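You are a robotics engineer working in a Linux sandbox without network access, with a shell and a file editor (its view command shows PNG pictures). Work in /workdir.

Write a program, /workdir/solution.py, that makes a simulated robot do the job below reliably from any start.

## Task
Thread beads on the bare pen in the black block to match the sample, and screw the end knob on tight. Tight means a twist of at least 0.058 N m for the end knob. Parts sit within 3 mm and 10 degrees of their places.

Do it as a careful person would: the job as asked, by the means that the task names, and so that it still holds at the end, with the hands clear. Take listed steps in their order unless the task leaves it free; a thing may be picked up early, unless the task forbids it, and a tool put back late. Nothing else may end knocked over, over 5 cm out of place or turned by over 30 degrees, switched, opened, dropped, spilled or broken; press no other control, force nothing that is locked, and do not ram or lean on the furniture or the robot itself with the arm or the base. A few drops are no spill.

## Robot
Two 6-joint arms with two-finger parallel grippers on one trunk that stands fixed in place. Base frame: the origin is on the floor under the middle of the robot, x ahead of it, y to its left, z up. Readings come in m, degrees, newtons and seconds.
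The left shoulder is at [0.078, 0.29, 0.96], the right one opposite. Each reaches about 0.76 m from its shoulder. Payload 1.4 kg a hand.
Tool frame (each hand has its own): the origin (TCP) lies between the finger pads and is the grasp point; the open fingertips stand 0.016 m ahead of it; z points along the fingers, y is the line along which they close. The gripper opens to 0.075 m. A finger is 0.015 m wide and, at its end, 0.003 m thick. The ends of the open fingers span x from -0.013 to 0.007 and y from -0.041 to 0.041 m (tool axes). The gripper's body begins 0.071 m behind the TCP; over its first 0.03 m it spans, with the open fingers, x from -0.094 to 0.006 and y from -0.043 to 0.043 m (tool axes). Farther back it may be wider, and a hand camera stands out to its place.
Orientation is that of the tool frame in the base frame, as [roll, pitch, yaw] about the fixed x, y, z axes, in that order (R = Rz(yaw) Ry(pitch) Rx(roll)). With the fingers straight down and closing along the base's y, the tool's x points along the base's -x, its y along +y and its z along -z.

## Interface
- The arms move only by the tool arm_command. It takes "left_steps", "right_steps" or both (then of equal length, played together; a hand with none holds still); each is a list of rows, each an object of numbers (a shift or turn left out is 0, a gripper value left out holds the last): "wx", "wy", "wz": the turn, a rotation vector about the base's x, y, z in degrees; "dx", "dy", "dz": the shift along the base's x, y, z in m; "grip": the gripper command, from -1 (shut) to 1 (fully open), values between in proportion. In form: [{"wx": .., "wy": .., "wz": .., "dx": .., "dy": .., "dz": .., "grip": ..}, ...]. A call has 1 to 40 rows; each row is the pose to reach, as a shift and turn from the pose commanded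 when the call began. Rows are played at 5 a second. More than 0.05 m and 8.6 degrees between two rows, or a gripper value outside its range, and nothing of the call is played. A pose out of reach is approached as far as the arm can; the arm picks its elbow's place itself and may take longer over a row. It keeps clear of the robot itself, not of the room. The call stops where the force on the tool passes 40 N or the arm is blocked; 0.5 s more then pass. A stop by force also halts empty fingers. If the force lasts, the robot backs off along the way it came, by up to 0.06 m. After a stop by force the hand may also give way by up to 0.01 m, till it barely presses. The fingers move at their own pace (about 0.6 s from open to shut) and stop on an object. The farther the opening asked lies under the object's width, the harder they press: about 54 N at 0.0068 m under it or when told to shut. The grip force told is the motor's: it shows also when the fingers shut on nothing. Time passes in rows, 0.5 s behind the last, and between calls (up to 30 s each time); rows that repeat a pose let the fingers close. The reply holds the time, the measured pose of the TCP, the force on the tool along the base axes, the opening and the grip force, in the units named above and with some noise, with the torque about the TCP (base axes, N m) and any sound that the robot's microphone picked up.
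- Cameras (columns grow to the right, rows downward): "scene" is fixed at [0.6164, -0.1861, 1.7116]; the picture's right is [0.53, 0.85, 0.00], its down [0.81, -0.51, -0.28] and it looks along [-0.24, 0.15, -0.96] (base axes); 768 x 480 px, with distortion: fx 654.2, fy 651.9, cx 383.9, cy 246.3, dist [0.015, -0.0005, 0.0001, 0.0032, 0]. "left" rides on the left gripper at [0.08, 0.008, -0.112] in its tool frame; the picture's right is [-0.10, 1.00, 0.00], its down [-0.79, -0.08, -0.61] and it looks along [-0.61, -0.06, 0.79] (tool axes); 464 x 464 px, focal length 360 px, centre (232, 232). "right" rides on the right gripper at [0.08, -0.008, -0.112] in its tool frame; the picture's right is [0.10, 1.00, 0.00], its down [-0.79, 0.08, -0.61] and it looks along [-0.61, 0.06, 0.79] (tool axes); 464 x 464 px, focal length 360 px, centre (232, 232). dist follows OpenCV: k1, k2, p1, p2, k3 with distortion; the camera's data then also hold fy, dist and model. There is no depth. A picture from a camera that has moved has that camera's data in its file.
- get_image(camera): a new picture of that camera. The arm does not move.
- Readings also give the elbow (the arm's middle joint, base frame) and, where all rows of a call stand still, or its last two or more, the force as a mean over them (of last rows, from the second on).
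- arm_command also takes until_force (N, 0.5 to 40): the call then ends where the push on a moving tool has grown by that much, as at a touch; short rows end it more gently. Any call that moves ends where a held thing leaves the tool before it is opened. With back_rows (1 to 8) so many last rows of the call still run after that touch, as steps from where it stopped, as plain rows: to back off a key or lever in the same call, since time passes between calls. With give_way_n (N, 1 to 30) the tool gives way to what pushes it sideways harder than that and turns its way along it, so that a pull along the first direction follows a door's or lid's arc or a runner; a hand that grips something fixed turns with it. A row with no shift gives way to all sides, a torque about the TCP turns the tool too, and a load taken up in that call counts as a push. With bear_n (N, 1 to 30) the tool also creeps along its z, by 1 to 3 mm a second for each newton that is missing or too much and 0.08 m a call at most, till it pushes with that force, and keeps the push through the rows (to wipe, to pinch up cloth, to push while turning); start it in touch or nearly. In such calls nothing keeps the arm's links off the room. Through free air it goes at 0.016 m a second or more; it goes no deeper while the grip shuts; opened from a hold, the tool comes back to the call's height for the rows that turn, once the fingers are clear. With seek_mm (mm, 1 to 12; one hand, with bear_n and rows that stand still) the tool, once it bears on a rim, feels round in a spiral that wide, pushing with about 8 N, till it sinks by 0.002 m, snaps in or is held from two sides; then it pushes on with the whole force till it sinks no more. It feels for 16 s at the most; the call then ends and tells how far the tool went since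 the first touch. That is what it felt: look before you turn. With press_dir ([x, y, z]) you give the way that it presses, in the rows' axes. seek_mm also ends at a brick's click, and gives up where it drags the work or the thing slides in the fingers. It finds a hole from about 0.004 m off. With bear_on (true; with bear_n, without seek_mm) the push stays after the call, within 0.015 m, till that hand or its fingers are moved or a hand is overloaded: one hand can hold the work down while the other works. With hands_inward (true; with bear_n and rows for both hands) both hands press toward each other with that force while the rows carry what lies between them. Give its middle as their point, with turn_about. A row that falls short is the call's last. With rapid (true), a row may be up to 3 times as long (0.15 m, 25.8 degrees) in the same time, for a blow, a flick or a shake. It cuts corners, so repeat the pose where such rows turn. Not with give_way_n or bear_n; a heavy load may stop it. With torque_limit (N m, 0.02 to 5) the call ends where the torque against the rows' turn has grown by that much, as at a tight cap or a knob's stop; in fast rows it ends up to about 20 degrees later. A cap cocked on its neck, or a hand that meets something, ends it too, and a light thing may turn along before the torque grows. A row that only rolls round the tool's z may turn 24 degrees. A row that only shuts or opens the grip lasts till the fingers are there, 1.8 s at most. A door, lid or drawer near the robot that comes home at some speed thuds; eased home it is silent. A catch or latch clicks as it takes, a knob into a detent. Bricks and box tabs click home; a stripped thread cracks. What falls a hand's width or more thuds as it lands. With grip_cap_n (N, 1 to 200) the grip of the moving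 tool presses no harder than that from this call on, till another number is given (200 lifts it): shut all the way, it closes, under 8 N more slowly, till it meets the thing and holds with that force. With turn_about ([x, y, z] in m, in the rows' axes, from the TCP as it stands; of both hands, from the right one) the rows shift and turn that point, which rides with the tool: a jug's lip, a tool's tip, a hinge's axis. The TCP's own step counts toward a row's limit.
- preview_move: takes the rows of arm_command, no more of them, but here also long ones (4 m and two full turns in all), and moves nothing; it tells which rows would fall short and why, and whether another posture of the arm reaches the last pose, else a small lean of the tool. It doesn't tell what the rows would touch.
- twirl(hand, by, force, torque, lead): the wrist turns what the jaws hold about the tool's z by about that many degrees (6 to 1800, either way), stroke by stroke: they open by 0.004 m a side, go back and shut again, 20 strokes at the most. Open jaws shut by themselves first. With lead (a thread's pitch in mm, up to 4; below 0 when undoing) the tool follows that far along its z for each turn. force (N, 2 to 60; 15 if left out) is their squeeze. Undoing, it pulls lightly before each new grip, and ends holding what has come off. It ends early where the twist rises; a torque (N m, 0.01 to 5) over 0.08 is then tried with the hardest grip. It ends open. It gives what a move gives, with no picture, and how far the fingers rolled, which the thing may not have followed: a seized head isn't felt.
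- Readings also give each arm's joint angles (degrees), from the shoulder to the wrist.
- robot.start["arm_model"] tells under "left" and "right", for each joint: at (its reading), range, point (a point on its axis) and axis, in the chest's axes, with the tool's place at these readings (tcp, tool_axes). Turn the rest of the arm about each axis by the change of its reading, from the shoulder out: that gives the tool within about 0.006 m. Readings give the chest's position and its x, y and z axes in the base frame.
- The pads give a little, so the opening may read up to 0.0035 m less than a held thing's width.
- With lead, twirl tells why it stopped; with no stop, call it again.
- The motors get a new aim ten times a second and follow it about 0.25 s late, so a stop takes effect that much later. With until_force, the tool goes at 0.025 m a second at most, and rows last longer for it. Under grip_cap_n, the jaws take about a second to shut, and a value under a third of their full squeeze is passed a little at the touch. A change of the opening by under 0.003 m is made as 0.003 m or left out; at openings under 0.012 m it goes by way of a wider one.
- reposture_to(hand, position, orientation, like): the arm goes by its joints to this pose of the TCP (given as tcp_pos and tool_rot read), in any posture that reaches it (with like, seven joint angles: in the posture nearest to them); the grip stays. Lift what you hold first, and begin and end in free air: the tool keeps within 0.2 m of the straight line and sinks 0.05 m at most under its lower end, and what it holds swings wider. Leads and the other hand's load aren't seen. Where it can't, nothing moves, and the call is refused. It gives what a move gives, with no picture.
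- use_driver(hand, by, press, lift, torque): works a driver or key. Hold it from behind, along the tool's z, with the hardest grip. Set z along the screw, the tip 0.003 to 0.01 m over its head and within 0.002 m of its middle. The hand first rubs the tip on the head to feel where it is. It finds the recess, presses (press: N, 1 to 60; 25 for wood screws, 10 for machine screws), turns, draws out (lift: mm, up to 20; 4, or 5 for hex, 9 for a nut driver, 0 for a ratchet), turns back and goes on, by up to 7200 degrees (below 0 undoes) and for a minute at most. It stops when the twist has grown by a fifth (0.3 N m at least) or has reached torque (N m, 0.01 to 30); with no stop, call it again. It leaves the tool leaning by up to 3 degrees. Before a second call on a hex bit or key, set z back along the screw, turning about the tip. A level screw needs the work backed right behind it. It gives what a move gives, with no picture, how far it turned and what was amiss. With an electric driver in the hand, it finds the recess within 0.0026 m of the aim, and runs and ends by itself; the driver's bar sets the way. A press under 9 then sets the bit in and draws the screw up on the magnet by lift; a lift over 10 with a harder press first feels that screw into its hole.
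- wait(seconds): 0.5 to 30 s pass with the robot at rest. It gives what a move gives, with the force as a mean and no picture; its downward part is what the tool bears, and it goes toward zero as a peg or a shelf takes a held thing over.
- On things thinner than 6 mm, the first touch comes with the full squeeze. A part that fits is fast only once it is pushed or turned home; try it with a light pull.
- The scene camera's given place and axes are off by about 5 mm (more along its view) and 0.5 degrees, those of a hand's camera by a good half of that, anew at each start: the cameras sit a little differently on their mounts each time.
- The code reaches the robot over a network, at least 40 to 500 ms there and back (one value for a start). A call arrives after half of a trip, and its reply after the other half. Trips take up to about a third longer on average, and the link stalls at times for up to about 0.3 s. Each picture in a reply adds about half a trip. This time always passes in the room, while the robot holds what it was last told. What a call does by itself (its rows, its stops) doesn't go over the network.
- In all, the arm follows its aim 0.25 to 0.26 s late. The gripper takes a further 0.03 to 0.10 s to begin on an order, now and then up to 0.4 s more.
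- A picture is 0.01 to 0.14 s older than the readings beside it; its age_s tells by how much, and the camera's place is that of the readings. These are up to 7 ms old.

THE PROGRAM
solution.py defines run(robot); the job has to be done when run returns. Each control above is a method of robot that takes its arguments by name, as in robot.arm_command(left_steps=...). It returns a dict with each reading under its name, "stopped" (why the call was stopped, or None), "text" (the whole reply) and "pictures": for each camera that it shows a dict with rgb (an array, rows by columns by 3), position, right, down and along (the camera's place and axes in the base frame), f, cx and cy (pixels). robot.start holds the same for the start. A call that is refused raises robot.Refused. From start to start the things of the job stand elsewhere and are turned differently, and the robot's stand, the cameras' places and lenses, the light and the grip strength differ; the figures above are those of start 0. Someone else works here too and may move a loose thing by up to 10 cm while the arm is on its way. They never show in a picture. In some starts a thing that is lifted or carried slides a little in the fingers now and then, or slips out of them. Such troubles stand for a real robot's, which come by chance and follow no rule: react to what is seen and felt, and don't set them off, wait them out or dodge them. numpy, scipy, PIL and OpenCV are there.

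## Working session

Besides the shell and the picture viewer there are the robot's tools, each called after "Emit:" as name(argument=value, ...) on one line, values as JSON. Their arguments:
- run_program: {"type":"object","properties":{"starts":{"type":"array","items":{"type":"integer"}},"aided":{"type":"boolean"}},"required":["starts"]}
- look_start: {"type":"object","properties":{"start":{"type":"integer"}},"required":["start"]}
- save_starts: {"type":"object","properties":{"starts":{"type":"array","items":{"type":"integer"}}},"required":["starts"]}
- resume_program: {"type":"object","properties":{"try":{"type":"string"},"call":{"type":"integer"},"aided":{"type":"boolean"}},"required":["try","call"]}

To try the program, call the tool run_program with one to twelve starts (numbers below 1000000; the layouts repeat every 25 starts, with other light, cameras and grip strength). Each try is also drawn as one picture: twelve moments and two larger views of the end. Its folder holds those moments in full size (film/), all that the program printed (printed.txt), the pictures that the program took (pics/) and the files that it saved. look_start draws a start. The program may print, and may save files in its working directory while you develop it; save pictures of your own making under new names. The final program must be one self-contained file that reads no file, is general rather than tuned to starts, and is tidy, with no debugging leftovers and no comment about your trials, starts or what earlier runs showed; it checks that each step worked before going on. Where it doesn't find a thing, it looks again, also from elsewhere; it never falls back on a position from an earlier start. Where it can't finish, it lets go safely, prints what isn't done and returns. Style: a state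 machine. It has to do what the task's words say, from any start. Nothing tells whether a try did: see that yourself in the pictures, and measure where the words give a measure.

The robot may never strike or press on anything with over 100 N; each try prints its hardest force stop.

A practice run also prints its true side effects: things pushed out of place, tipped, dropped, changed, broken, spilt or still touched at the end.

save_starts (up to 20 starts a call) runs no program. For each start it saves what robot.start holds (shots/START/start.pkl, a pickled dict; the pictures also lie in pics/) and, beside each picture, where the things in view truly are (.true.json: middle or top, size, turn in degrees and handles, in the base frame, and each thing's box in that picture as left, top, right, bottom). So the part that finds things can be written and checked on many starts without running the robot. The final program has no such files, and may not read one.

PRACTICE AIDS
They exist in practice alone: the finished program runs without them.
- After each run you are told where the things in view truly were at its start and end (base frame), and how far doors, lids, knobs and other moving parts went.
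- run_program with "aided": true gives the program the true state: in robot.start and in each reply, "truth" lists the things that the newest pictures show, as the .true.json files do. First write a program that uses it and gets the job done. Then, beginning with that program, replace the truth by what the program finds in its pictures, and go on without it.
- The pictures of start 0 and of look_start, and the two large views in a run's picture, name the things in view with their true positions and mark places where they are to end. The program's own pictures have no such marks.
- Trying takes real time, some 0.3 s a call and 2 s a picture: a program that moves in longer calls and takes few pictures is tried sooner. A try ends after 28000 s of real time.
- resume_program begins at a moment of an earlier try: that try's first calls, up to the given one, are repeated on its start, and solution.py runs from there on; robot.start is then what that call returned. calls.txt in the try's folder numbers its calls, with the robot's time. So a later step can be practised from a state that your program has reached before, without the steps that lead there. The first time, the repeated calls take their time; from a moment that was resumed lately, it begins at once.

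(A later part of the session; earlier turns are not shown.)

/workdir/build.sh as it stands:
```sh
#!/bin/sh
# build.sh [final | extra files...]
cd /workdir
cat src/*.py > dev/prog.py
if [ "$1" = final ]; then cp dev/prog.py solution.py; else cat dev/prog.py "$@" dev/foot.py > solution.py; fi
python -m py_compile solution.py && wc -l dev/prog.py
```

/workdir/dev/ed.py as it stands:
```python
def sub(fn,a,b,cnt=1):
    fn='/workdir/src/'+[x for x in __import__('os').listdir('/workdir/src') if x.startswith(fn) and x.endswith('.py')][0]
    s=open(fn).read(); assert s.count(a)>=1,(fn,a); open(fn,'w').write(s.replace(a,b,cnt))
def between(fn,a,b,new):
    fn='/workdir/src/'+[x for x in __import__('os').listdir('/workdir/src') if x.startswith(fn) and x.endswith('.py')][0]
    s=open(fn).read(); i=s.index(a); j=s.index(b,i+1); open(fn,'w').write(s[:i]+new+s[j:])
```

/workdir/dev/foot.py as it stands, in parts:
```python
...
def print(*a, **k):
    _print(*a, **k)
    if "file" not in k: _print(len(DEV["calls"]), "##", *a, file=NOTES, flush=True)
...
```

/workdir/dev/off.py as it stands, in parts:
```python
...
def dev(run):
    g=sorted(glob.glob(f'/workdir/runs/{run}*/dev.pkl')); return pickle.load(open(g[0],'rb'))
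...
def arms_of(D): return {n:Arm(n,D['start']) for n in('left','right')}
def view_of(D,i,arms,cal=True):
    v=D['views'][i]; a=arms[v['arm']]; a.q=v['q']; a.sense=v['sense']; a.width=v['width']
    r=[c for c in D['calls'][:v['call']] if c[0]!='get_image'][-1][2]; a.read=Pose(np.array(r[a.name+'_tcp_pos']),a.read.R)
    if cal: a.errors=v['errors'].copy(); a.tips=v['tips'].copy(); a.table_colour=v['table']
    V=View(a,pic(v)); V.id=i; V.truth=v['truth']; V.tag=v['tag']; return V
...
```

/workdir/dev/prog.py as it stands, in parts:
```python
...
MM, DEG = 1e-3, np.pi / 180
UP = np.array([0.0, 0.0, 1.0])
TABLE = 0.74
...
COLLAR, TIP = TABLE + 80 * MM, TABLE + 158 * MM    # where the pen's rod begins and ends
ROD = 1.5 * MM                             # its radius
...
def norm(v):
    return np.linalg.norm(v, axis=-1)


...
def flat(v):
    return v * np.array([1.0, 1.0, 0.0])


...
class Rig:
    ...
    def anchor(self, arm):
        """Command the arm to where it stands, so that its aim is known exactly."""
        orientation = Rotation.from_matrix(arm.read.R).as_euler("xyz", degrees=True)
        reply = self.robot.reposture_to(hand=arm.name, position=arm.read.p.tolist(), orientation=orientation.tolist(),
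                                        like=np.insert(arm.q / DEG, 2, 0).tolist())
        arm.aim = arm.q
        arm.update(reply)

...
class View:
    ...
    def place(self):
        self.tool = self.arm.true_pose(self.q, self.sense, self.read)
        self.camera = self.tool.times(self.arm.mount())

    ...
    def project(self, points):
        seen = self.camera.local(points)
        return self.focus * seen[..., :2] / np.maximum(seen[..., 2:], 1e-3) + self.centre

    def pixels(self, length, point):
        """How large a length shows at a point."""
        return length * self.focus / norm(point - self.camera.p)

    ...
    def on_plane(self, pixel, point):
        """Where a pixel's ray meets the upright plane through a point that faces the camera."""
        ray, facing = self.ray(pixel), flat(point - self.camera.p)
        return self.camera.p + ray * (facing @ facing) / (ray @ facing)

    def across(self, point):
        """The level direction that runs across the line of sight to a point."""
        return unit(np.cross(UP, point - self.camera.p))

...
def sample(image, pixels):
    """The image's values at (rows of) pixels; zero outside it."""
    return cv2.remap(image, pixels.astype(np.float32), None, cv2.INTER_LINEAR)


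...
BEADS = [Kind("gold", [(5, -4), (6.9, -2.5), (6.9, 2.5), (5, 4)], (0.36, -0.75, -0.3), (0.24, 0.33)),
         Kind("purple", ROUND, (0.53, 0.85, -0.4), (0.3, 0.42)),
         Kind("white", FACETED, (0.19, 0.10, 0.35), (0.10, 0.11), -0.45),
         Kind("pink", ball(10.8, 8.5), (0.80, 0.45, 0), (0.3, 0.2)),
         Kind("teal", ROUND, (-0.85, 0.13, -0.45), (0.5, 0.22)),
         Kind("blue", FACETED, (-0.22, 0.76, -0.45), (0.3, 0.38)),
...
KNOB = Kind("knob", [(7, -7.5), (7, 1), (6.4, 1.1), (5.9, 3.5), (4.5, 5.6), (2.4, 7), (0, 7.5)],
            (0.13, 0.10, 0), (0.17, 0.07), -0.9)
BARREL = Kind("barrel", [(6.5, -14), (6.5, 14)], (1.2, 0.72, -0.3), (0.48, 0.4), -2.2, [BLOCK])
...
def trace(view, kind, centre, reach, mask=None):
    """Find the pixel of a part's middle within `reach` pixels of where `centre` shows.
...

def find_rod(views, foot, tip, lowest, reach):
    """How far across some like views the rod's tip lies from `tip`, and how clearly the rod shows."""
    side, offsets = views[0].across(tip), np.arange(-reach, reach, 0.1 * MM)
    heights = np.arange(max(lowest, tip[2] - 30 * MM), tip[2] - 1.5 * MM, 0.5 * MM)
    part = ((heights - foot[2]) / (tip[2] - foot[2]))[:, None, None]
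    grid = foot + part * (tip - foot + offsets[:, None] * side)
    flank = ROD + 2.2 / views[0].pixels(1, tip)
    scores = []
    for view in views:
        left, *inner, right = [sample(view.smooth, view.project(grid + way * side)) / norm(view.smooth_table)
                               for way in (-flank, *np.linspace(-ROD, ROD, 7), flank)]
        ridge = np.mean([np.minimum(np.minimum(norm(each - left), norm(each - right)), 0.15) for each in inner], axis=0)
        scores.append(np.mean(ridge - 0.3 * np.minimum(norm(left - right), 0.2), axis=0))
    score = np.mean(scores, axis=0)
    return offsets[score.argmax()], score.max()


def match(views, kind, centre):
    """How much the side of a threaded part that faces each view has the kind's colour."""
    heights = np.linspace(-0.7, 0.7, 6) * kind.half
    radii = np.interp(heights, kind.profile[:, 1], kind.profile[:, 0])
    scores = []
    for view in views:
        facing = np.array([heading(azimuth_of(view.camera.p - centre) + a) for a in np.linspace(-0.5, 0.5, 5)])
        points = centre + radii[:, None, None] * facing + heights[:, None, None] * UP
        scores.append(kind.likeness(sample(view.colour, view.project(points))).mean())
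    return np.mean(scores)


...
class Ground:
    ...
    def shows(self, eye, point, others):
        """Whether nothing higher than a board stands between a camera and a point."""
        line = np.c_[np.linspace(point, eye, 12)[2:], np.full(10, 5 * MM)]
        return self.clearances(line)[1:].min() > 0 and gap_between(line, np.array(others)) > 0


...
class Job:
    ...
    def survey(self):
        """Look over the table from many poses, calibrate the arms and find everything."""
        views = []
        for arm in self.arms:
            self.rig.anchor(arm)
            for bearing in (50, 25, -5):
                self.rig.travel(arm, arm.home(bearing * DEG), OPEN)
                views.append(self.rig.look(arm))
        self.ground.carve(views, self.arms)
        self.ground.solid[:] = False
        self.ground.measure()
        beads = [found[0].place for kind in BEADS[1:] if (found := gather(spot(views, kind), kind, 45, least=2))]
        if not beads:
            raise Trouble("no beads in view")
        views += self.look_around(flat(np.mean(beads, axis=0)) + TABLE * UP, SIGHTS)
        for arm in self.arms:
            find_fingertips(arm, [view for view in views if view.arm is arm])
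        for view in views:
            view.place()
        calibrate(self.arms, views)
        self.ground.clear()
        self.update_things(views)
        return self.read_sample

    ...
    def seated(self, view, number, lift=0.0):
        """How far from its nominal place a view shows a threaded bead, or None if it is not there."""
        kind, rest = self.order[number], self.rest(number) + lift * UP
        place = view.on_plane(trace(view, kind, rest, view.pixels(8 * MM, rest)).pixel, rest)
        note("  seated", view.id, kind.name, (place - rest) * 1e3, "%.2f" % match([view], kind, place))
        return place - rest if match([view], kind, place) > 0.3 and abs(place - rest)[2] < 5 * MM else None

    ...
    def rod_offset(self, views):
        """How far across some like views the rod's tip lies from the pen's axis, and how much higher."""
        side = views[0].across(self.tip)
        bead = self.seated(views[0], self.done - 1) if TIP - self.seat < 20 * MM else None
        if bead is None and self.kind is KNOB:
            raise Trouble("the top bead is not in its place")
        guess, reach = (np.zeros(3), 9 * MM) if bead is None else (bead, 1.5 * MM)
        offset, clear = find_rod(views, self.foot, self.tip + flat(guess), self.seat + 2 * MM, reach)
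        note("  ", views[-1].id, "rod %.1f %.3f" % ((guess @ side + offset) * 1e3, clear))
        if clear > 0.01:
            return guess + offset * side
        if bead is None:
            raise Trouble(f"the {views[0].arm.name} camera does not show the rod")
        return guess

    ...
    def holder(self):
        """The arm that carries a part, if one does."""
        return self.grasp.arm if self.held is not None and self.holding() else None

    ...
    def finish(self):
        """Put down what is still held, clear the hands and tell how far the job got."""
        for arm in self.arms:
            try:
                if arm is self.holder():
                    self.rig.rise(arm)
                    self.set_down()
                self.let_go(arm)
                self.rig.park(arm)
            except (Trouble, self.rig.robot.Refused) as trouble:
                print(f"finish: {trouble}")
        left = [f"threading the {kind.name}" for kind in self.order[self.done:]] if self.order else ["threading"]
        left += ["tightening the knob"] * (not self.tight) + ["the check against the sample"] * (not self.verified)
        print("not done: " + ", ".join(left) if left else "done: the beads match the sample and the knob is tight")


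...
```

```bash
cd /workdir && awk '$1>=165 && $1<=243' runs/043_start139/notes.txt | grep -v " part \| rod " | cut -c1-100 | head -90
```

```text
165     touch 0.68 740.7 [-1.8, 2.0, 3.2]
166     touch 0.09 739.9 [-2.3, 2.7, 4.9]
167   sight 57 pink [330.4 -52.1 748.4] 1.00 0.14 [-1.2 -2.4]
168     land [-0.3  0.2 -1. ] [-0.  -0.2  0. ]
169     land [-0.6  0.7 -0.2] [-0.6  0.6  0. ]
171   thread -20.000000000000004 -134.9933050456041 0.11981372344291347 0.23608267885393588
175     land [-0.7 -0.7 -0.7] [-0.6 -0.7  0. ]
177   miss 1.66 [-1.3  1.5  8.5]
178     land [-0.4 -0.6  1.8] [-0.5 -0.5  0. ]
179     land [-0.2  0.3  0. ] [-0.2  0.3  0. ]
181   miss 0.50 [-1.6  1.6  8.5]
182   sunk [ -2.4   2.2 -12.6]
186   seated 63 pink [-2.7  0.5  1.7] 0.94
186 ## the pink is on the rod
186   chose [365.9  59.7 747. ] right 0.0 40.0 37.8
189   sight 64 teal [366.8  60.6 747. ] 1.00 0.11 [-0.4  1.8]
190     land [ 1.  -1.9 -1.2] [ 1.4 -1.5  0. ]
191     land [-0.3 -0.4  0.3] [-0.4 -0.5  0. ]
192     touch 0.27 742.3 [-3.4, -4.3, 3.7]
193     touch 0.02 741.9 [-2.5, -2.7, 5.0]
194   sight 65 teal [362.5  56.2 748.9] 1.00 0.28 [ 2.  -2.8]
195     land [-2.5 -1.2 -1.3] [-2.1 -0.7  0. ]
196     land [ 1.2 -0.1 -0.6] [1.4 0.1 0. ]
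197     land [-0.6  1.1 -0.3] [-0.5  1.2  0. ]
199   thread 19.999999999999996 134.99330504560407 0.11981372344291348 0.23750723363405665
203     land [ 0.4 -0.6  0.7] [ 0.3 -0.7  0. ]
205   miss 6.38 [-4.2  5.7  7. ]
206     land [-1.8  2.1 -0.8] [-1.7  2.1  0. ]
207     land [0.5 0.8 0.2] [0.4 0.8 0. ]
208     land [-0.6 -1.5 -1.1] [-0.5 -1.5  0. ]
209     land [ 0.5 -0.9  0. ] [ 0.5 -0.9  0. ]
210     land [ 0.3 -0.3  1.2] [ 0.2 -0.4  0. ]
211     land [-1.1 -0.2 -1.7] [-1.  -0.1  0. ]
212     land [ 0.2 -0.4  0.7] [ 0.2 -0.5  0. ]
214   miss 2.57 [-2.9  1.7  7. ]
215     land [-0.5  0.8 -0.5] [-0.5  0.9  0. ]
216     land [-0.3 -0.9 -0.1] [-0.3 -0.9  0. ]
217     land [ 0.1  1.2 -0.7] [0.2 1.2 0. ]
218     land [-0.2  0.3  0.6] [-0.2  0.3  0. ]
220   miss 1.80 [-3.   1.3  7. ]
221     land [ 1.  -0.1  0.6] [ 1.  -0.2  0. ]
222     land [0.3 0.7 0.1] [0.3 0.7 0. ]
223     land [-0.9 -0.7  0.2] [-1.  -0.8  0. ]
224     land [ 0.2 -0.2 -0.8] [ 0.3 -0.2  0. ]
226   miss 0.69 [-3.  1.  7.]
227     land [ 1.  -1.3 -0.9] [ 1.1 -1.2  0. ]
228     land [-0.7  1.9  1.5] [-0.9  1.8  0. ]
229     land [-1.2 -0.6  0.3] [-1.3 -0.6  0. ]
230     land [-0.5  0.8 -0.4] [-0.5  0.8  0. ]
231     land [-0.2  0.2  0.6] [-0.2  0.2  0. ]
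233   miss 0.35 [-4.5  6.3  7. ]
234     land [ 0.   0.1 -1.3] [0.1 0.1 0. ]
236   miss 5.31 [-4.4  6.6  7. ]
237     land [1.  1.1 1.6] [0.9 1.  0. ]
238     land [ 0.5 -0.5 -0.3] [ 0.5 -0.5  0. ]
239     land [-0.6 -1.2 -1. ] [-0.5 -1.2  0. ]
240     land [-0.6 -0.9  0.3] [-0.6 -0.9  0. ]
241     land [-0.1 -0.4 -1.2] [ 0.  -0.3  0. ]
243   miss 0.30 [-3.2  1.7  7. ]
```

```bash
cd /workdir && awk '$1>=199 && $1<=400' runs/043_start139/notes.txt | grep -E " rod |miss|##|seated|sunk" | cut -c1-70 | paste - - - | head -40; cd dev; cat > w54.py <<'E'
from off import *
D = dev('043_start139'); A = arms_of(D); ims = []
for F in [F for F in D['fits'] if F['own'] in (67, 69, 75, 77, 79)]:
    V = view_of(D, F['own'], A); tip = F['tip']; c = V.project(tip - 0.01 * UP)
    x0, y0 = int(c[0]) - 50, int(c[1]) - 80; im = cv2.resize(V.rgb[max(y0,0):y0 + 160, x0:x0 + 100], None, fx=3, fy=3, interpolation=cv2.INTER_CUBIC)
    for p, col in ((tip, (255, 0, 0)), (flat(tip) + F['seat'] * UP, (255, 0, 0)), (tip + 0.007 * V.across(tip), (0, 0, 255))):
        cv2.circle(im, tuple(((V.project(p) - [x0, max(y0,0)] + .5) * 3).astype(int).tolist()), 2, col, -1)
    ims.append(im); print(F['own'], F['seat'], [(t['name'], t['centre'], t['tilt']) for t in V.truth if 'bare' in t['name']])
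cv2.imwrite('/workdir/dev/o50.png', cv2.cvtColor(np.hstack(ims), cv2.COLOR_RGB2BGR))
E
python3 w54.py
```

```text
205    68 rod -1.1 0.108	205    67 rod 6.4 0.084	205   miss 6.38 [-4.2  5.7  7. ]
214    70 rod -1.2 0.106	214    69 rod 3.4 0.073	214   miss 2.57 [-2.9  1.7  7. ]
220    72 rod -1.0 0.103	220    71 rod 3.2 0.084	220   miss 1.80 [-3.   1.3  7. ]
226    74 rod -1.0 0.105	226    73 rod 3.1 0.080	226   miss 0.69 [-3.  1.  7.]
233    76 rod -1.1 0.105	233    75 rod 7.0 0.083	233   miss 0.35 [-4.5  6.3  7. ]
236    78 rod -1.0 0.105	236    77 rod 7.0 0.074	236   miss 5.31 [-4.4  6.6  7. ]
243    80 rod -1.0 0.102	243    79 rod 3.6 0.068	243   miss 0.30 [-3.2  1.7  7. ]
243 ## align: the part does not line up with the rod	255    83 rod -1.8 0.111	255    82 rod 6.2 0.076
255   miss 7.01 [-4.1  5.7  7. ]	260    85 rod -1.6 0.108	260    84 rod 3.6 0.076
260   miss 2.42 [-3.6  1.   7. ]	269    87 rod -1.6 0.105	269    86 rod 3.6 0.083
269   miss 2.48 [-3.3  1.5  7. ]	272    89 rod -1.6 0.110	272    88 rod 6.8 0.070
272   miss 0.28 [-4.3  6.2  7. ]	278    91 rod -1.6 0.102	278    90 rod 7.0 0.080
278   miss 4.99 [-4.5  6.4  7. ]	287    93 rod -1.6 0.100	287    92 rod 3.5 0.079
287   miss 0.64 [-3.6  0.7  7. ]	290    95 rod -1.5 0.101	290    94 rod 3.9 0.074
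290   miss 5.42 [-3.9  1.1  7. ]	290 ## align: the part does not line up with the rod	302    98 rod -2.0 0.110
302    97 rod 6.3 0.087	302   miss 7.94 [-3.2  7.3  7. ]	311    100 rod -1.9 0.110
311    99 rod 3.5 0.072	311   miss 3.38 [-2.7  2.3  7. ]	320    102 rod -1.8 0.106
320    101 rod 3.3 0.072	320   miss 3.24 [-2.8  1.7  7. ]	325    104 rod -1.7 0.106
325    103 rod 6.6 0.079	325   miss 0.29 [-3.5  7.3  7. ]	334    106 rod -1.7 0.104
334    105 rod 7.0 0.081	334   miss 5.47 [-3.4  8.4  7. ]	340    108 rod -1.6 0.107
340    107 rod 3.6 0.079	340   miss 0.29 [-2.8  2.3  7. ]	349    110 rod -1.6 0.105
349    109 rod 3.4 0.080	349   miss 3.86 [-2.9  1.7  7. ]	349 ## align: the part does not line up with the rod
67 0.869 [('bare pen', [0.46, 0.011, 0.822], 2)]
69 0.869 [('bare pen', [0.46, 0.011, 0.822], 2)]
75 0.869 [('bare pen', [0.46, 0.011, 0.822], 2)]
77 0.869 [('bare pen', [0.46, 0.011, 0.822], 2)]
79 0.869 [('bare pen', [0.46, 0.011, 0.822], 2)]
```

View /workdir/dev/o50.png

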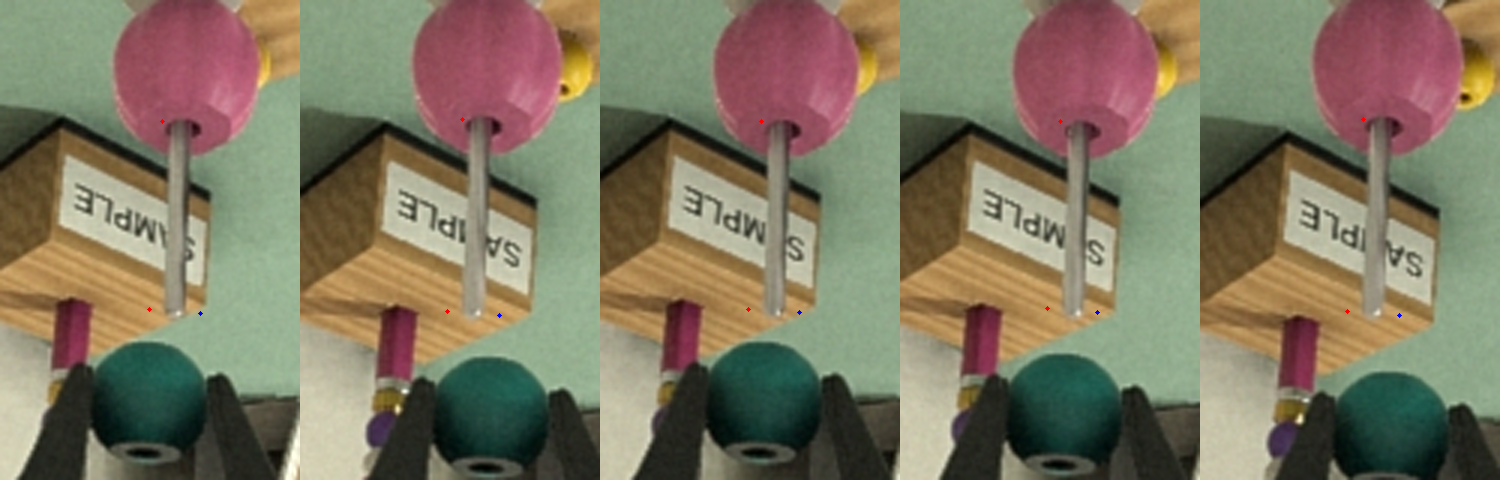

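```bash
cd /workdir/dev && cat > w55.py <<'E'
from off import *
from multiprocessing import Pool
prog.note = lambda *a: None
ORDER = [BEADS[i] for i in (0, 1, 2, 3, 4, 0)] + [KNOB]
def new_rod(views, base, lowest, reach):
    side, offsets = views[0].across(base), np.arange(-reach, reach, 0.1 * MM)
    tip = flat(base) + TIP * UP
    heights = np.arange(lowest, TIP - 1.5 * MM, 0.5 * MM)
    part = ((heights - base[2]) / (TIP - base[2]))[:, None, None]
    flank = ROD + 2.2 / views[0].pixels(1, tip)
    def score(view, start):
        grid = start + part * (tip - start + offsets[:, None] * side)
        left, *inner, right = [sample(view.smooth, view.project(grid + way * side)) / norm(view.smooth_table)
                               for way in (-flank, *np.linspace(-ROD, ROD, 7), flank)]
        ridge = np.mean([np.minimum(np.minimum(norm(each - left), norm(each - right)), 0.15) for each in inner], axis=0)
        return np.mean(ridge - 0.3 * np.minimum(norm(left - right), 0.2), axis=0)
    S = np.array([np.mean([score(view, base + shift * side) for view in views], axis=0) for shift in np.arange(-2, 2.1, 0.5) * MM])
    s = S.max(axis=0); b = s.argmax(); far = abs(offsets - offsets[b]) > 2.5 * MM
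    return offsets[b], s.max(), (S[:, b].argmax() - 4) / 2, s[far].max() if far.any() else 0
def one(run):
    D = dev(run); A = arms_of(D); out = []
    for F in D['fits']:
        if F['done'] > 5: continue
        foot = flat(F['tip']) + (TABLE + 6 * MM) * UP; n = F['done']
        for ids in ([F['plate'], F['view']], [F['own']]):
            V = [view_of(D, i, A) for i in ids]; view = V[0]
            kind = ORDER[n - 1] if n else BARREL
            rest = flat(F['tip']) + (F['seat'] - kind.half if n else BARREL.levels[0]) * UP
            fit = trace(view, kind, rest, view.pixels(8 * MM, rest)); place = view.on_plane(fit.pixel, rest)
            side = view.across(F['tip']); m = match([view], kind, place)
            if n < 5: old = find_rod(V, foot, F['tip'], F['seat'] + 2 * MM, 9 * MM)[0]
            else: old = (place - rest) @ side + find_rod(V, foot, F['tip'] + flat(place - rest), F['seat'] + 2 * MM, 1.5 * MM)[0]
            o, s, sh, rv = new_rod(V, place, F['seat'] + 2 * MM, 1.5 * MM + 0.045 * (TIP - place[2]))
            out.append((run, ids, n, old * 1e3, ((place - rest) @ side + o) * 1e3, o * 1e3, s, sh, rv, m, (place - rest)[2] * 1e3))
    return out
if __name__ == '__main__':
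    runs = [f.split('/')[-1] for f in sorted(glob.glob('/workdir/runs/039*') + glob.glob('/workdir/runs/043*'))]
    R = sum(Pool(2).map(one, runs), []); pickle.dump(R, open('rod55.pkl', 'wb'))
    X = np.array([r[2:] for r in R]); own = np.array([len(r[1]) == 1 for r in R]); d = X[:, 2] - X[:, 1]
    for name, mm in (('own', own), ('watch', ~own)):
      for n in range(6):
        m = mm & (X[:, 0] == n)
        print(name, n, m.sum(), 'diff', np.percentile(abs(d[m]), [50, 90, 100]), 'lean', np.percentile(X[m, 3], [0, 100]), 'shift', np.bincount((2 * X[m, 5] + 4).astype(int), minlength=9), 'score', np.percentile(X[m, 4], [0, 50]) * 100, 'ratio %.2f' % max(X[m, 6] / X[m, 4]), 'match %.2f' % X[m, 7].min(), 'dz', np.percentile(X[m, 8], [0, 100]))
    for r, e in zip(R, d):
        if abs(e) > 0.65: print(r[0], r[1], np.array(r[2:]))
E
time python3 w55.py
```

```text
own 0 61 diff [ 1.57 11.82 14.75] lean [-5.78  6.23] shift [ 3  2  2 11 10  5  1  5 22] score [0.37 2.05] ratio 0.99 match 0.00 dz [-10.78  10.04]
own 1 68 diff [0.07 0.18 3.55] lean [-4.22  2.4 ] shift [ 1  0  2  9 39 11  5  1  0] score [2.5  8.71] ratio 0.87 match 0.00 dz [-1.58  6.38]
own 2 62 diff [0.07 0.17 0.26] lean [-1.27  1.49] shift [ 0  0  2 36 12 11  1  0  0] score [6.91 9.22] ratio 0.96 match 0.17 dz [-1.82  1.05]
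own 3 64 diff [0.07 0.2  0.81] lean [-1.34  1.46] shift [ 0  0  1 27 29  7  0  0  0] score [5.32 9.88] ratio 0.82 match 0.22 dz [-2.7   2.07]
own 4 77 diff [0.12 0.59 3.89] lean [-1.37  3.09] shift [ 0  2  8 31 13 16  4  0  3] score [ 6.65 10.39] ratio 0.99 match 0.69 dz [-2.5   1.97]
own 5 71 diff [0.12 0.9  1.87] lean [-2.27  2.23] shift [ 6  0  5 28 16 13  1  0  2] score [ 4.04 11.62] ratio 0.90 match 0.80 dz [-2.68  2.  ]
watch 0 61 diff [0.05 0.15 4.45] lean [-2.56  1.45] shift [ 0  0  0  8 49  4  0  0  0] score [7.27 9.65] ratio 0.90 match 0.79 dz [-0.9   8.23]
watch 1 68 diff [0.08 0.18 0.22] lean [-2.19  2.52] shift [ 0  0  0 11 34 23  0  0  0] score [7.31 9.56] ratio 0.89 match 0.56 dz [-1.69  0.8 ]
watch 2 62 diff [0.09 0.27 0.51] lean [-2.02  1.73] shift [ 0  0  2  7 38 12  3  0  0] score [7.21 8.99] ratio 0.84 match 0.77 dz [-1.79  1.44]
watch 3 64 diff [0.12 0.27 0.49] lean [-1.99  1.63] shift [ 0  1  3 12 18 30  0  0  0] score [4.96 9.66] ratio 0.90 match 0.76 dz [-1.62  1.96]
watch 4 77 diff [0.13 0.34 0.8 ] lean [-1.67  0.97] shift [ 0  0  2 15 36 22  2  0  0] score [ 2.01 10.24] ratio 0.85 match 0.87 dz [-1.88  1.31]
watch 5 71 diff [0.14 0.45 0.96] lean [-1.16  0.63] shift [ 0  1  3 12 23 16 11  5  0] score [1.39 9.56] ratio 0.81 match 0.72 dz [-3.45  2.87]
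039_start110 [31] [ 0.   -0.1  -1.75  6.12  0.01 -2.    0.01  0.   -7.91]
039_start110 [33] [ 0.   -0.1  -1.67  6.12  0.01  2.    0.01  0.   -7.98]
039_start110 [35] [ 0.   -0.2  -1.58  6.13  0.01  1.    0.01  0.   -7.88]
039_start110 [41] [ 1.    1.5   3.02 -4.22  0.03 -2.    0.02  0.    4.58]
039_start113 [31] [  0.     0.7  -13.5   -5.12   0.02   0.     0.01   0.    -8.97]
039_start113 [33] [  0.     0.8  -10.46  -2.12   0.01  -1.     0.01   0.    -8.89]
039_start125 [81, 85] [ 5.    3.48  2.52 -1.16  0.09  0.    0.05  0.95  2.87]
039_start128 [79] [ 4.   -3.1  -3.81 -1.14  0.1   1.    0.07  0.86 -1.19]
039_start130 [33] [  0.    -0.3   -0.98   6.23   0.02   2.     0.01   0.   -10.08]
039_start131 [31] [ 0.    0.4  -4.07  4.18  0.01  2.    0.01  0.   -8.79]
039_start131 [33] [ 0.    0.6  -3.85  4.28  0.01  1.5   0.01  0.   -8.78]
039_start131 [35] [ 0.    0.3  -3.97  4.18  0.01  1.5   0.01  0.   -8.86]
039_start132 [31] [ 0.    1.4  -2.09  6.19  0.02  2.    0.01  0.   -8.74]
039_start132 [33] [ 0.    1.4  -2.11  6.19  0.01  2.    0.01  0.   -8.67]
039_start133 [33] [  0.     1.    -9.09  -0.68   0.    -1.5    0.     0.   -10.23]
039_start135 [31] [ 0.    0.9  -8.1  -0.07  0.01  0.5   0.01  0.   -7.85]
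039_start135 [33] [  0.     1.   -13.75  -5.78   0.01   2.     0.01   0.    -8.  ]
039_start135 [35] [  0.     1.   -12.91  -4.88   0.01   2.     0.01   0.    -7.97]
039_start138 [33] [ 0.   -0.1  -2.14  6.18  0.02  2.    0.01  0.   -8.91]
039_start160 [31] [ 0.    0.7  -8.2  -0.09  0.01 -1.5   0.01  0.   -8.27]
039_start160 [33] [ 0.    0.7  -8.67 -0.58  0.01  0.    0.01  0.   -8.1 ]
039_start160 [115] [ 5.    2.62  1.88 -1.14  0.12  0.5   0.07  0.99 -1.1 ]
039_start160 [117] [ 5.    2.7   1.76 -1.14  0.12  0.5   0.08  0.99 -1.1 ]
039_start185 [31] [  0.     1.6  -12.35  -4.38   0.01   2.     0.01   0.    -7.94]
039_start185 [33] [ 0.    1.1  -9.42 -1.48  0.01  0.5   0.01  0.   -7.91]
039_start185 [84] [ 5.    3.37  2.47 -0.7   0.13  0.5   0.08  1.   -0.23]
043_start132 [41, 43] [ 0.    5.5   1.05  0.75  0.07 -0.5   0.07  0.92 -0.77]
043_start132 [41, 45] [ 0.    5.4   0.95  0.65  0.07 -0.5   0.07  0.92 -0.77]
043_start132 [62] [  0.     1.5   -8.43  -1.27   0.    -0.5    0.     0.   -10.07]
043_start132 [108] [ 5.    0.61 -0.17 -2.27  0.04  2.    0.04  0.9  -1.86]
043_start132 [110] [ 5.    2.44  3.36  1.92  0.06 -2.    0.04  0.91 -1.91]
043_start132 [112] [ 5.    3.19  4.12  2.03  0.05 -2.    0.04  0.94 -1.84]
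043_start132 [114] [ 5.    1.45 -0.42 -1.97  0.04  2.    0.03  0.91 -1.81]
043_start132 [116] [ 5.    1.74  3.16  1.42  0.04 -2.    0.04  0.92 -2.06]
043_start132 [118] [ 5.    2.72  3.55  2.23  0.04 -2.    0.03  0.89 -1.79]
043_start132 [120] [ 5.    2.64  3.57  2.13  0.06 -2.    0.05  0.9  -1.79]
043_start133 [92, 94] [ 4.   -3.4  -4.1  -1.34  0.03  1.    0.01  0.95 -1.1 ]
043_start133 [92, 96] [ 4.   -3.4  -4.2  -1.44  0.02  1.    0.01  0.95 -1.1 ]
043_start135 [31] [ 0.    0.6  -7.68  0.23  0.01 -0.5   0.01  0.   -7.85]
043_start135 [33] [  0.     0.9  -13.4   -5.38   0.01   2.     0.01   0.    -7.96]
043_start135 [35] [  0.     1.   -11.26  -3.28   0.01   2.     0.01   0.    -7.89]
043_start135 [37] [ 0.    0.6  -6.62  1.33  0.01 -2.    0.01  0.   -7.85]
043_start139 [41] [ 1.    6.5   2.95  1.37  0.07  0.    0.06  0.   -0.04]
043_start139 [75] [ 4.    7.    3.75  0.79  0.07 -1.    0.05  0.94  1.72]
043_start139 [77] [ 4.    7.    3.43  0.17  0.07 -0.5   0.05  0.78  1.18]
043_start139 [82] [4.   6.2  3.13 0.08 0.08 0.   0.07 0.9  1.53]
043_start139 [88] [ 4.    6.8   3.44  0.28  0.07 -0.5   0.06  0.93  1.57]
043_start139 [90] [ 4.    7.    3.11  0.27  0.07 -1.    0.04  0.95  1.37]
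043_start139 [105] [4.   7.   6.24 3.09 0.07 2.   0.07 0.92 1.68]
043_start140 [75] [ 5.    1.6   2.63  0.73  0.11 -1.    0.08  0.96  0.42]
043_start145 [33] [  0.    -0.2   -0.94   6.22   0.02   2.     0.01   0.   -10.23]
043_start146 [31] [ 0.   -0.   -9.92 -1.73  0.01  0.    0.01  0.   -9.03]
043_start146 [33] [  0.     0.2  -10.46  -2.33   0.01  -0.5    0.01   0.    -9.14]
043_start147 [31] [ 0.   -0.2  -1.98  6.18  0.01  2.    0.01  0.   -8.84]
043_start147 [33] [ 0.    0.1  -3.54  4.58  0.01  1.5   0.01  0.   -8.8 ]
043_start147 [55] [ 3.   -2.1  -1.29  0.84  0.08  0.    0.05  0.89 -1.45]
043_start149 [31] [ 0.    0.3  -6.41  1.93  0.01 -2.    0.    0.   -9.9 ]
043_start149 [33] [ 0.    0.1  -5.63  2.64  0.01  2.    0.    0.   -9.82]
043_start210 [31] [  0.     1.1  -10.72  -2.58   0.01  -1.     0.01   0.    -8.1 ]
043_start210 [33] [ 0.    1.2  -3.39  4.71  0.01  2.    0.01  0.   -8.2 ]
real	0m43.608s
user	1m20.119s
sys	0m0.705s
```

```bash
cd /workdir/dev && cat > e19.py <<'E'
from ed import *
between('d', 'def find_rod(', 'def match(', '''def find_rod(views, foot, tip, lowest, reach):
    """How far across some like views the rod's tip lies from `tip`, and how clearly the rod shows."""
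    side, offsets = views[0].across(tip), np.arange(-reach, reach, 0.1 * MM)
    part = (np.arange(lowest, tip[2] - 1.5 * MM, 0.5 * MM)[:, None, None] - foot[2]) / (tip[2] - foot[2])
    flank = ROD + 2.2 / views[0].pixels(1, tip)

    def ridges(view, start):
        lines = start + part * (tip - start + offsets[:, None] * side)
        left, *inner, right = [sample(view.smooth, view.project(lines + way * side)) / norm(view.smooth_table)
                               for way in (-flank, *np.linspace(-ROD, ROD, 7), flank)]
        ridge = np.mean([np.minimum(np.minimum(norm(each - left), norm(each - right)), 0.15) for each in inner], axis=0)
        return np.mean(ridge - 0.3 * np.minimum(norm(left - right), 0.2), axis=0)

    scores = [[ridges(view, foot + shift * MM * side) for view in views] for shift in range(-3, 4)]
    score = np.mean(scores, axis=1).max(axis=0)
    return offsets[score.argmax()], score.max()


''')
sub('g', '''        """How far across some like views the rod's tip lies from the pen's axis, and how much higher."""
        side = views[0].across(self.tip)
        bead = self.seated(views[0], self.done - 1) if TIP - self.seat < 20 * MM else None
''', '''        """How far across some like views the rod's tip lies from the pen's axis, and how much higher.

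        The top bead narrows the search, since edges behind the rod can look like it.
        """
        side = views[0].across(self.tip)
        bead = self.seated(views[0], self.done - 1) if self.done else None
''')
sub('g', "else (bead, 1.5 * MM)", "else (bead, 1.2 * MM + 0.03 * (TIP - self.seat))")
E
python3 e19.py; cat > w54.py <<'E'
from off import *
D = dev('043_start132'); A = arms_of(D); ims = []
for F in [F for F in D['fits'] if F['own'] in (108, 110, 114, 120)]:
    V = view_of(D, F['own'], A); tip = F['tip']; c = V.project(tip)
    x0, y0 = int(c[0]) - 50, int(c[1]) - 70; im = cv2.resize(V.rgb[max(y0,0):y0 + 130, x0:x0 + 100], None, fx=3, fy=3, interpolation=cv2.INTER_CUBIC)
    for p, col in ((tip, (255, 0, 0)), (flat(tip) + F['seat'] * UP, (255, 0, 0)), (tip + 0.003 * V.across(tip), (0, 0, 255))):
        cv2.circle(im, tuple(((V.project(p) - [x0, max(y0,0)] + .5) * 3).astype(int).tolist()), 2, col, -1)
    ims.append(im); print(F['own'], F['seat'], [(t['name'], t['centre'], t['tilt']) for t in V.truth if 'bare' in t['name']])
cv2.imwrite('/workdir/dev/o50.png', cv2.cvtColor(np.hstack(ims), cv2.COLOR_RGB2BGR))
E
python3 w54.py;  awk '$1>=345 && $1<=404' ../runs/043_start132/notes.txt | grep -E " rod |miss|##|sunk|thread" | cut -c1-70 | paste - - - | head -40
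```

```text
108 0.883 [('bare pen', [0.51, -0.041, 0.822], 2)]
110 0.883 [('bare pen', [0.51, -0.041, 0.822], 2)]
114 0.883 [('bare pen', [0.51, -0.041, 0.822], 2)]
120 0.883 [('bare pen', [0.51, -0.041, 0.822], 2)]
348   thread 20.000000000000004 131.49650780272296 0.28007632962840007	354    109 rod -2.6 0.099	354    108 rod 0.6 0.030
354   miss 5.98 [-4.2 -4.5  4.4]	363    111 rod -2.5 0.103	363    110 rod 2.4 0.036
363   miss 0.94 [-4.5 -1.9  5.5]	367    113 rod -2.4 0.105	367    112 rod 3.2 0.035
367   miss 0.93 [-4.8 -1.   6. ]	372    115 rod -2.4 0.105	372    114 rod 1.4 0.033
372   miss 0.31 [-4.2 -3.1  5.5]	376    117 rod -2.3 0.103	376    116 rod 1.7 0.035
376   miss 1.50 [-4.5 -3.   5.2]	381    119 rod -2.4 0.107	381    118 rod 2.7 0.026
381   miss 0.34 [-4.7 -1.7  6.3]	384    121 rod -2.4 0.106	384    120 rod 2.6 0.047
384   miss 0.88 [-4.8 -2.   5.9]	384 ## align: the part does not line up with the rod	389   thread 30.000000000000004 141.49650780272296 0.30618840403864234
396    124 rod -2.7 0.095	396    123 rod 2.4 0.081	396   miss 4.35 [-4.3 -3.   5.1]
399    126 rod -2.6 0.097	399    125 rod 2.4 0.081	399   miss 0.24 [-4.1 -2.7  5.1]
400   sunk [ -5.7  -3.3 -11.3]	404 ## the gold is on the rod	
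```

View /workdir/dev/o50.png

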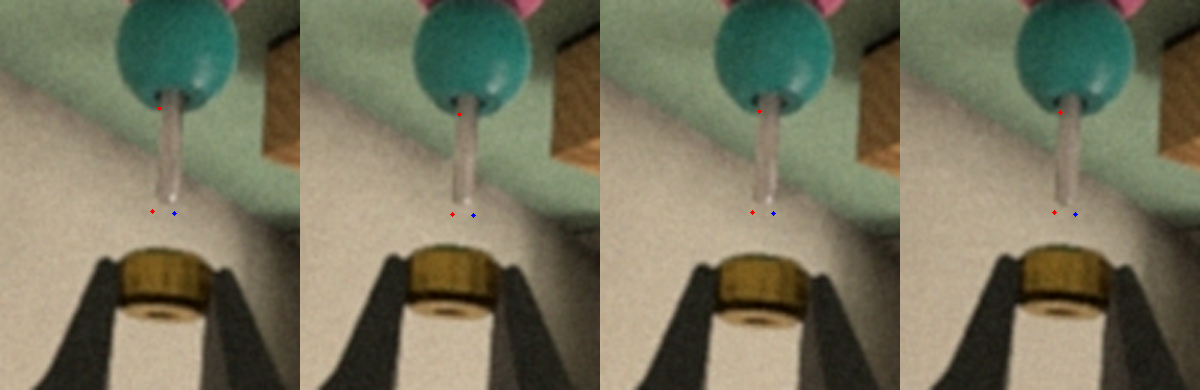

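```bash
cd /workdir/dev && python3 - <<'E'
from ed import *
sub('g', '''            try:
                if arm is self.holder():''', '''            try:
                self.rig.anchor(arm)
                if arm is self.holder():''')
E
cd .. && ./build.sh
```

```text
1650 dev/prog.py
```

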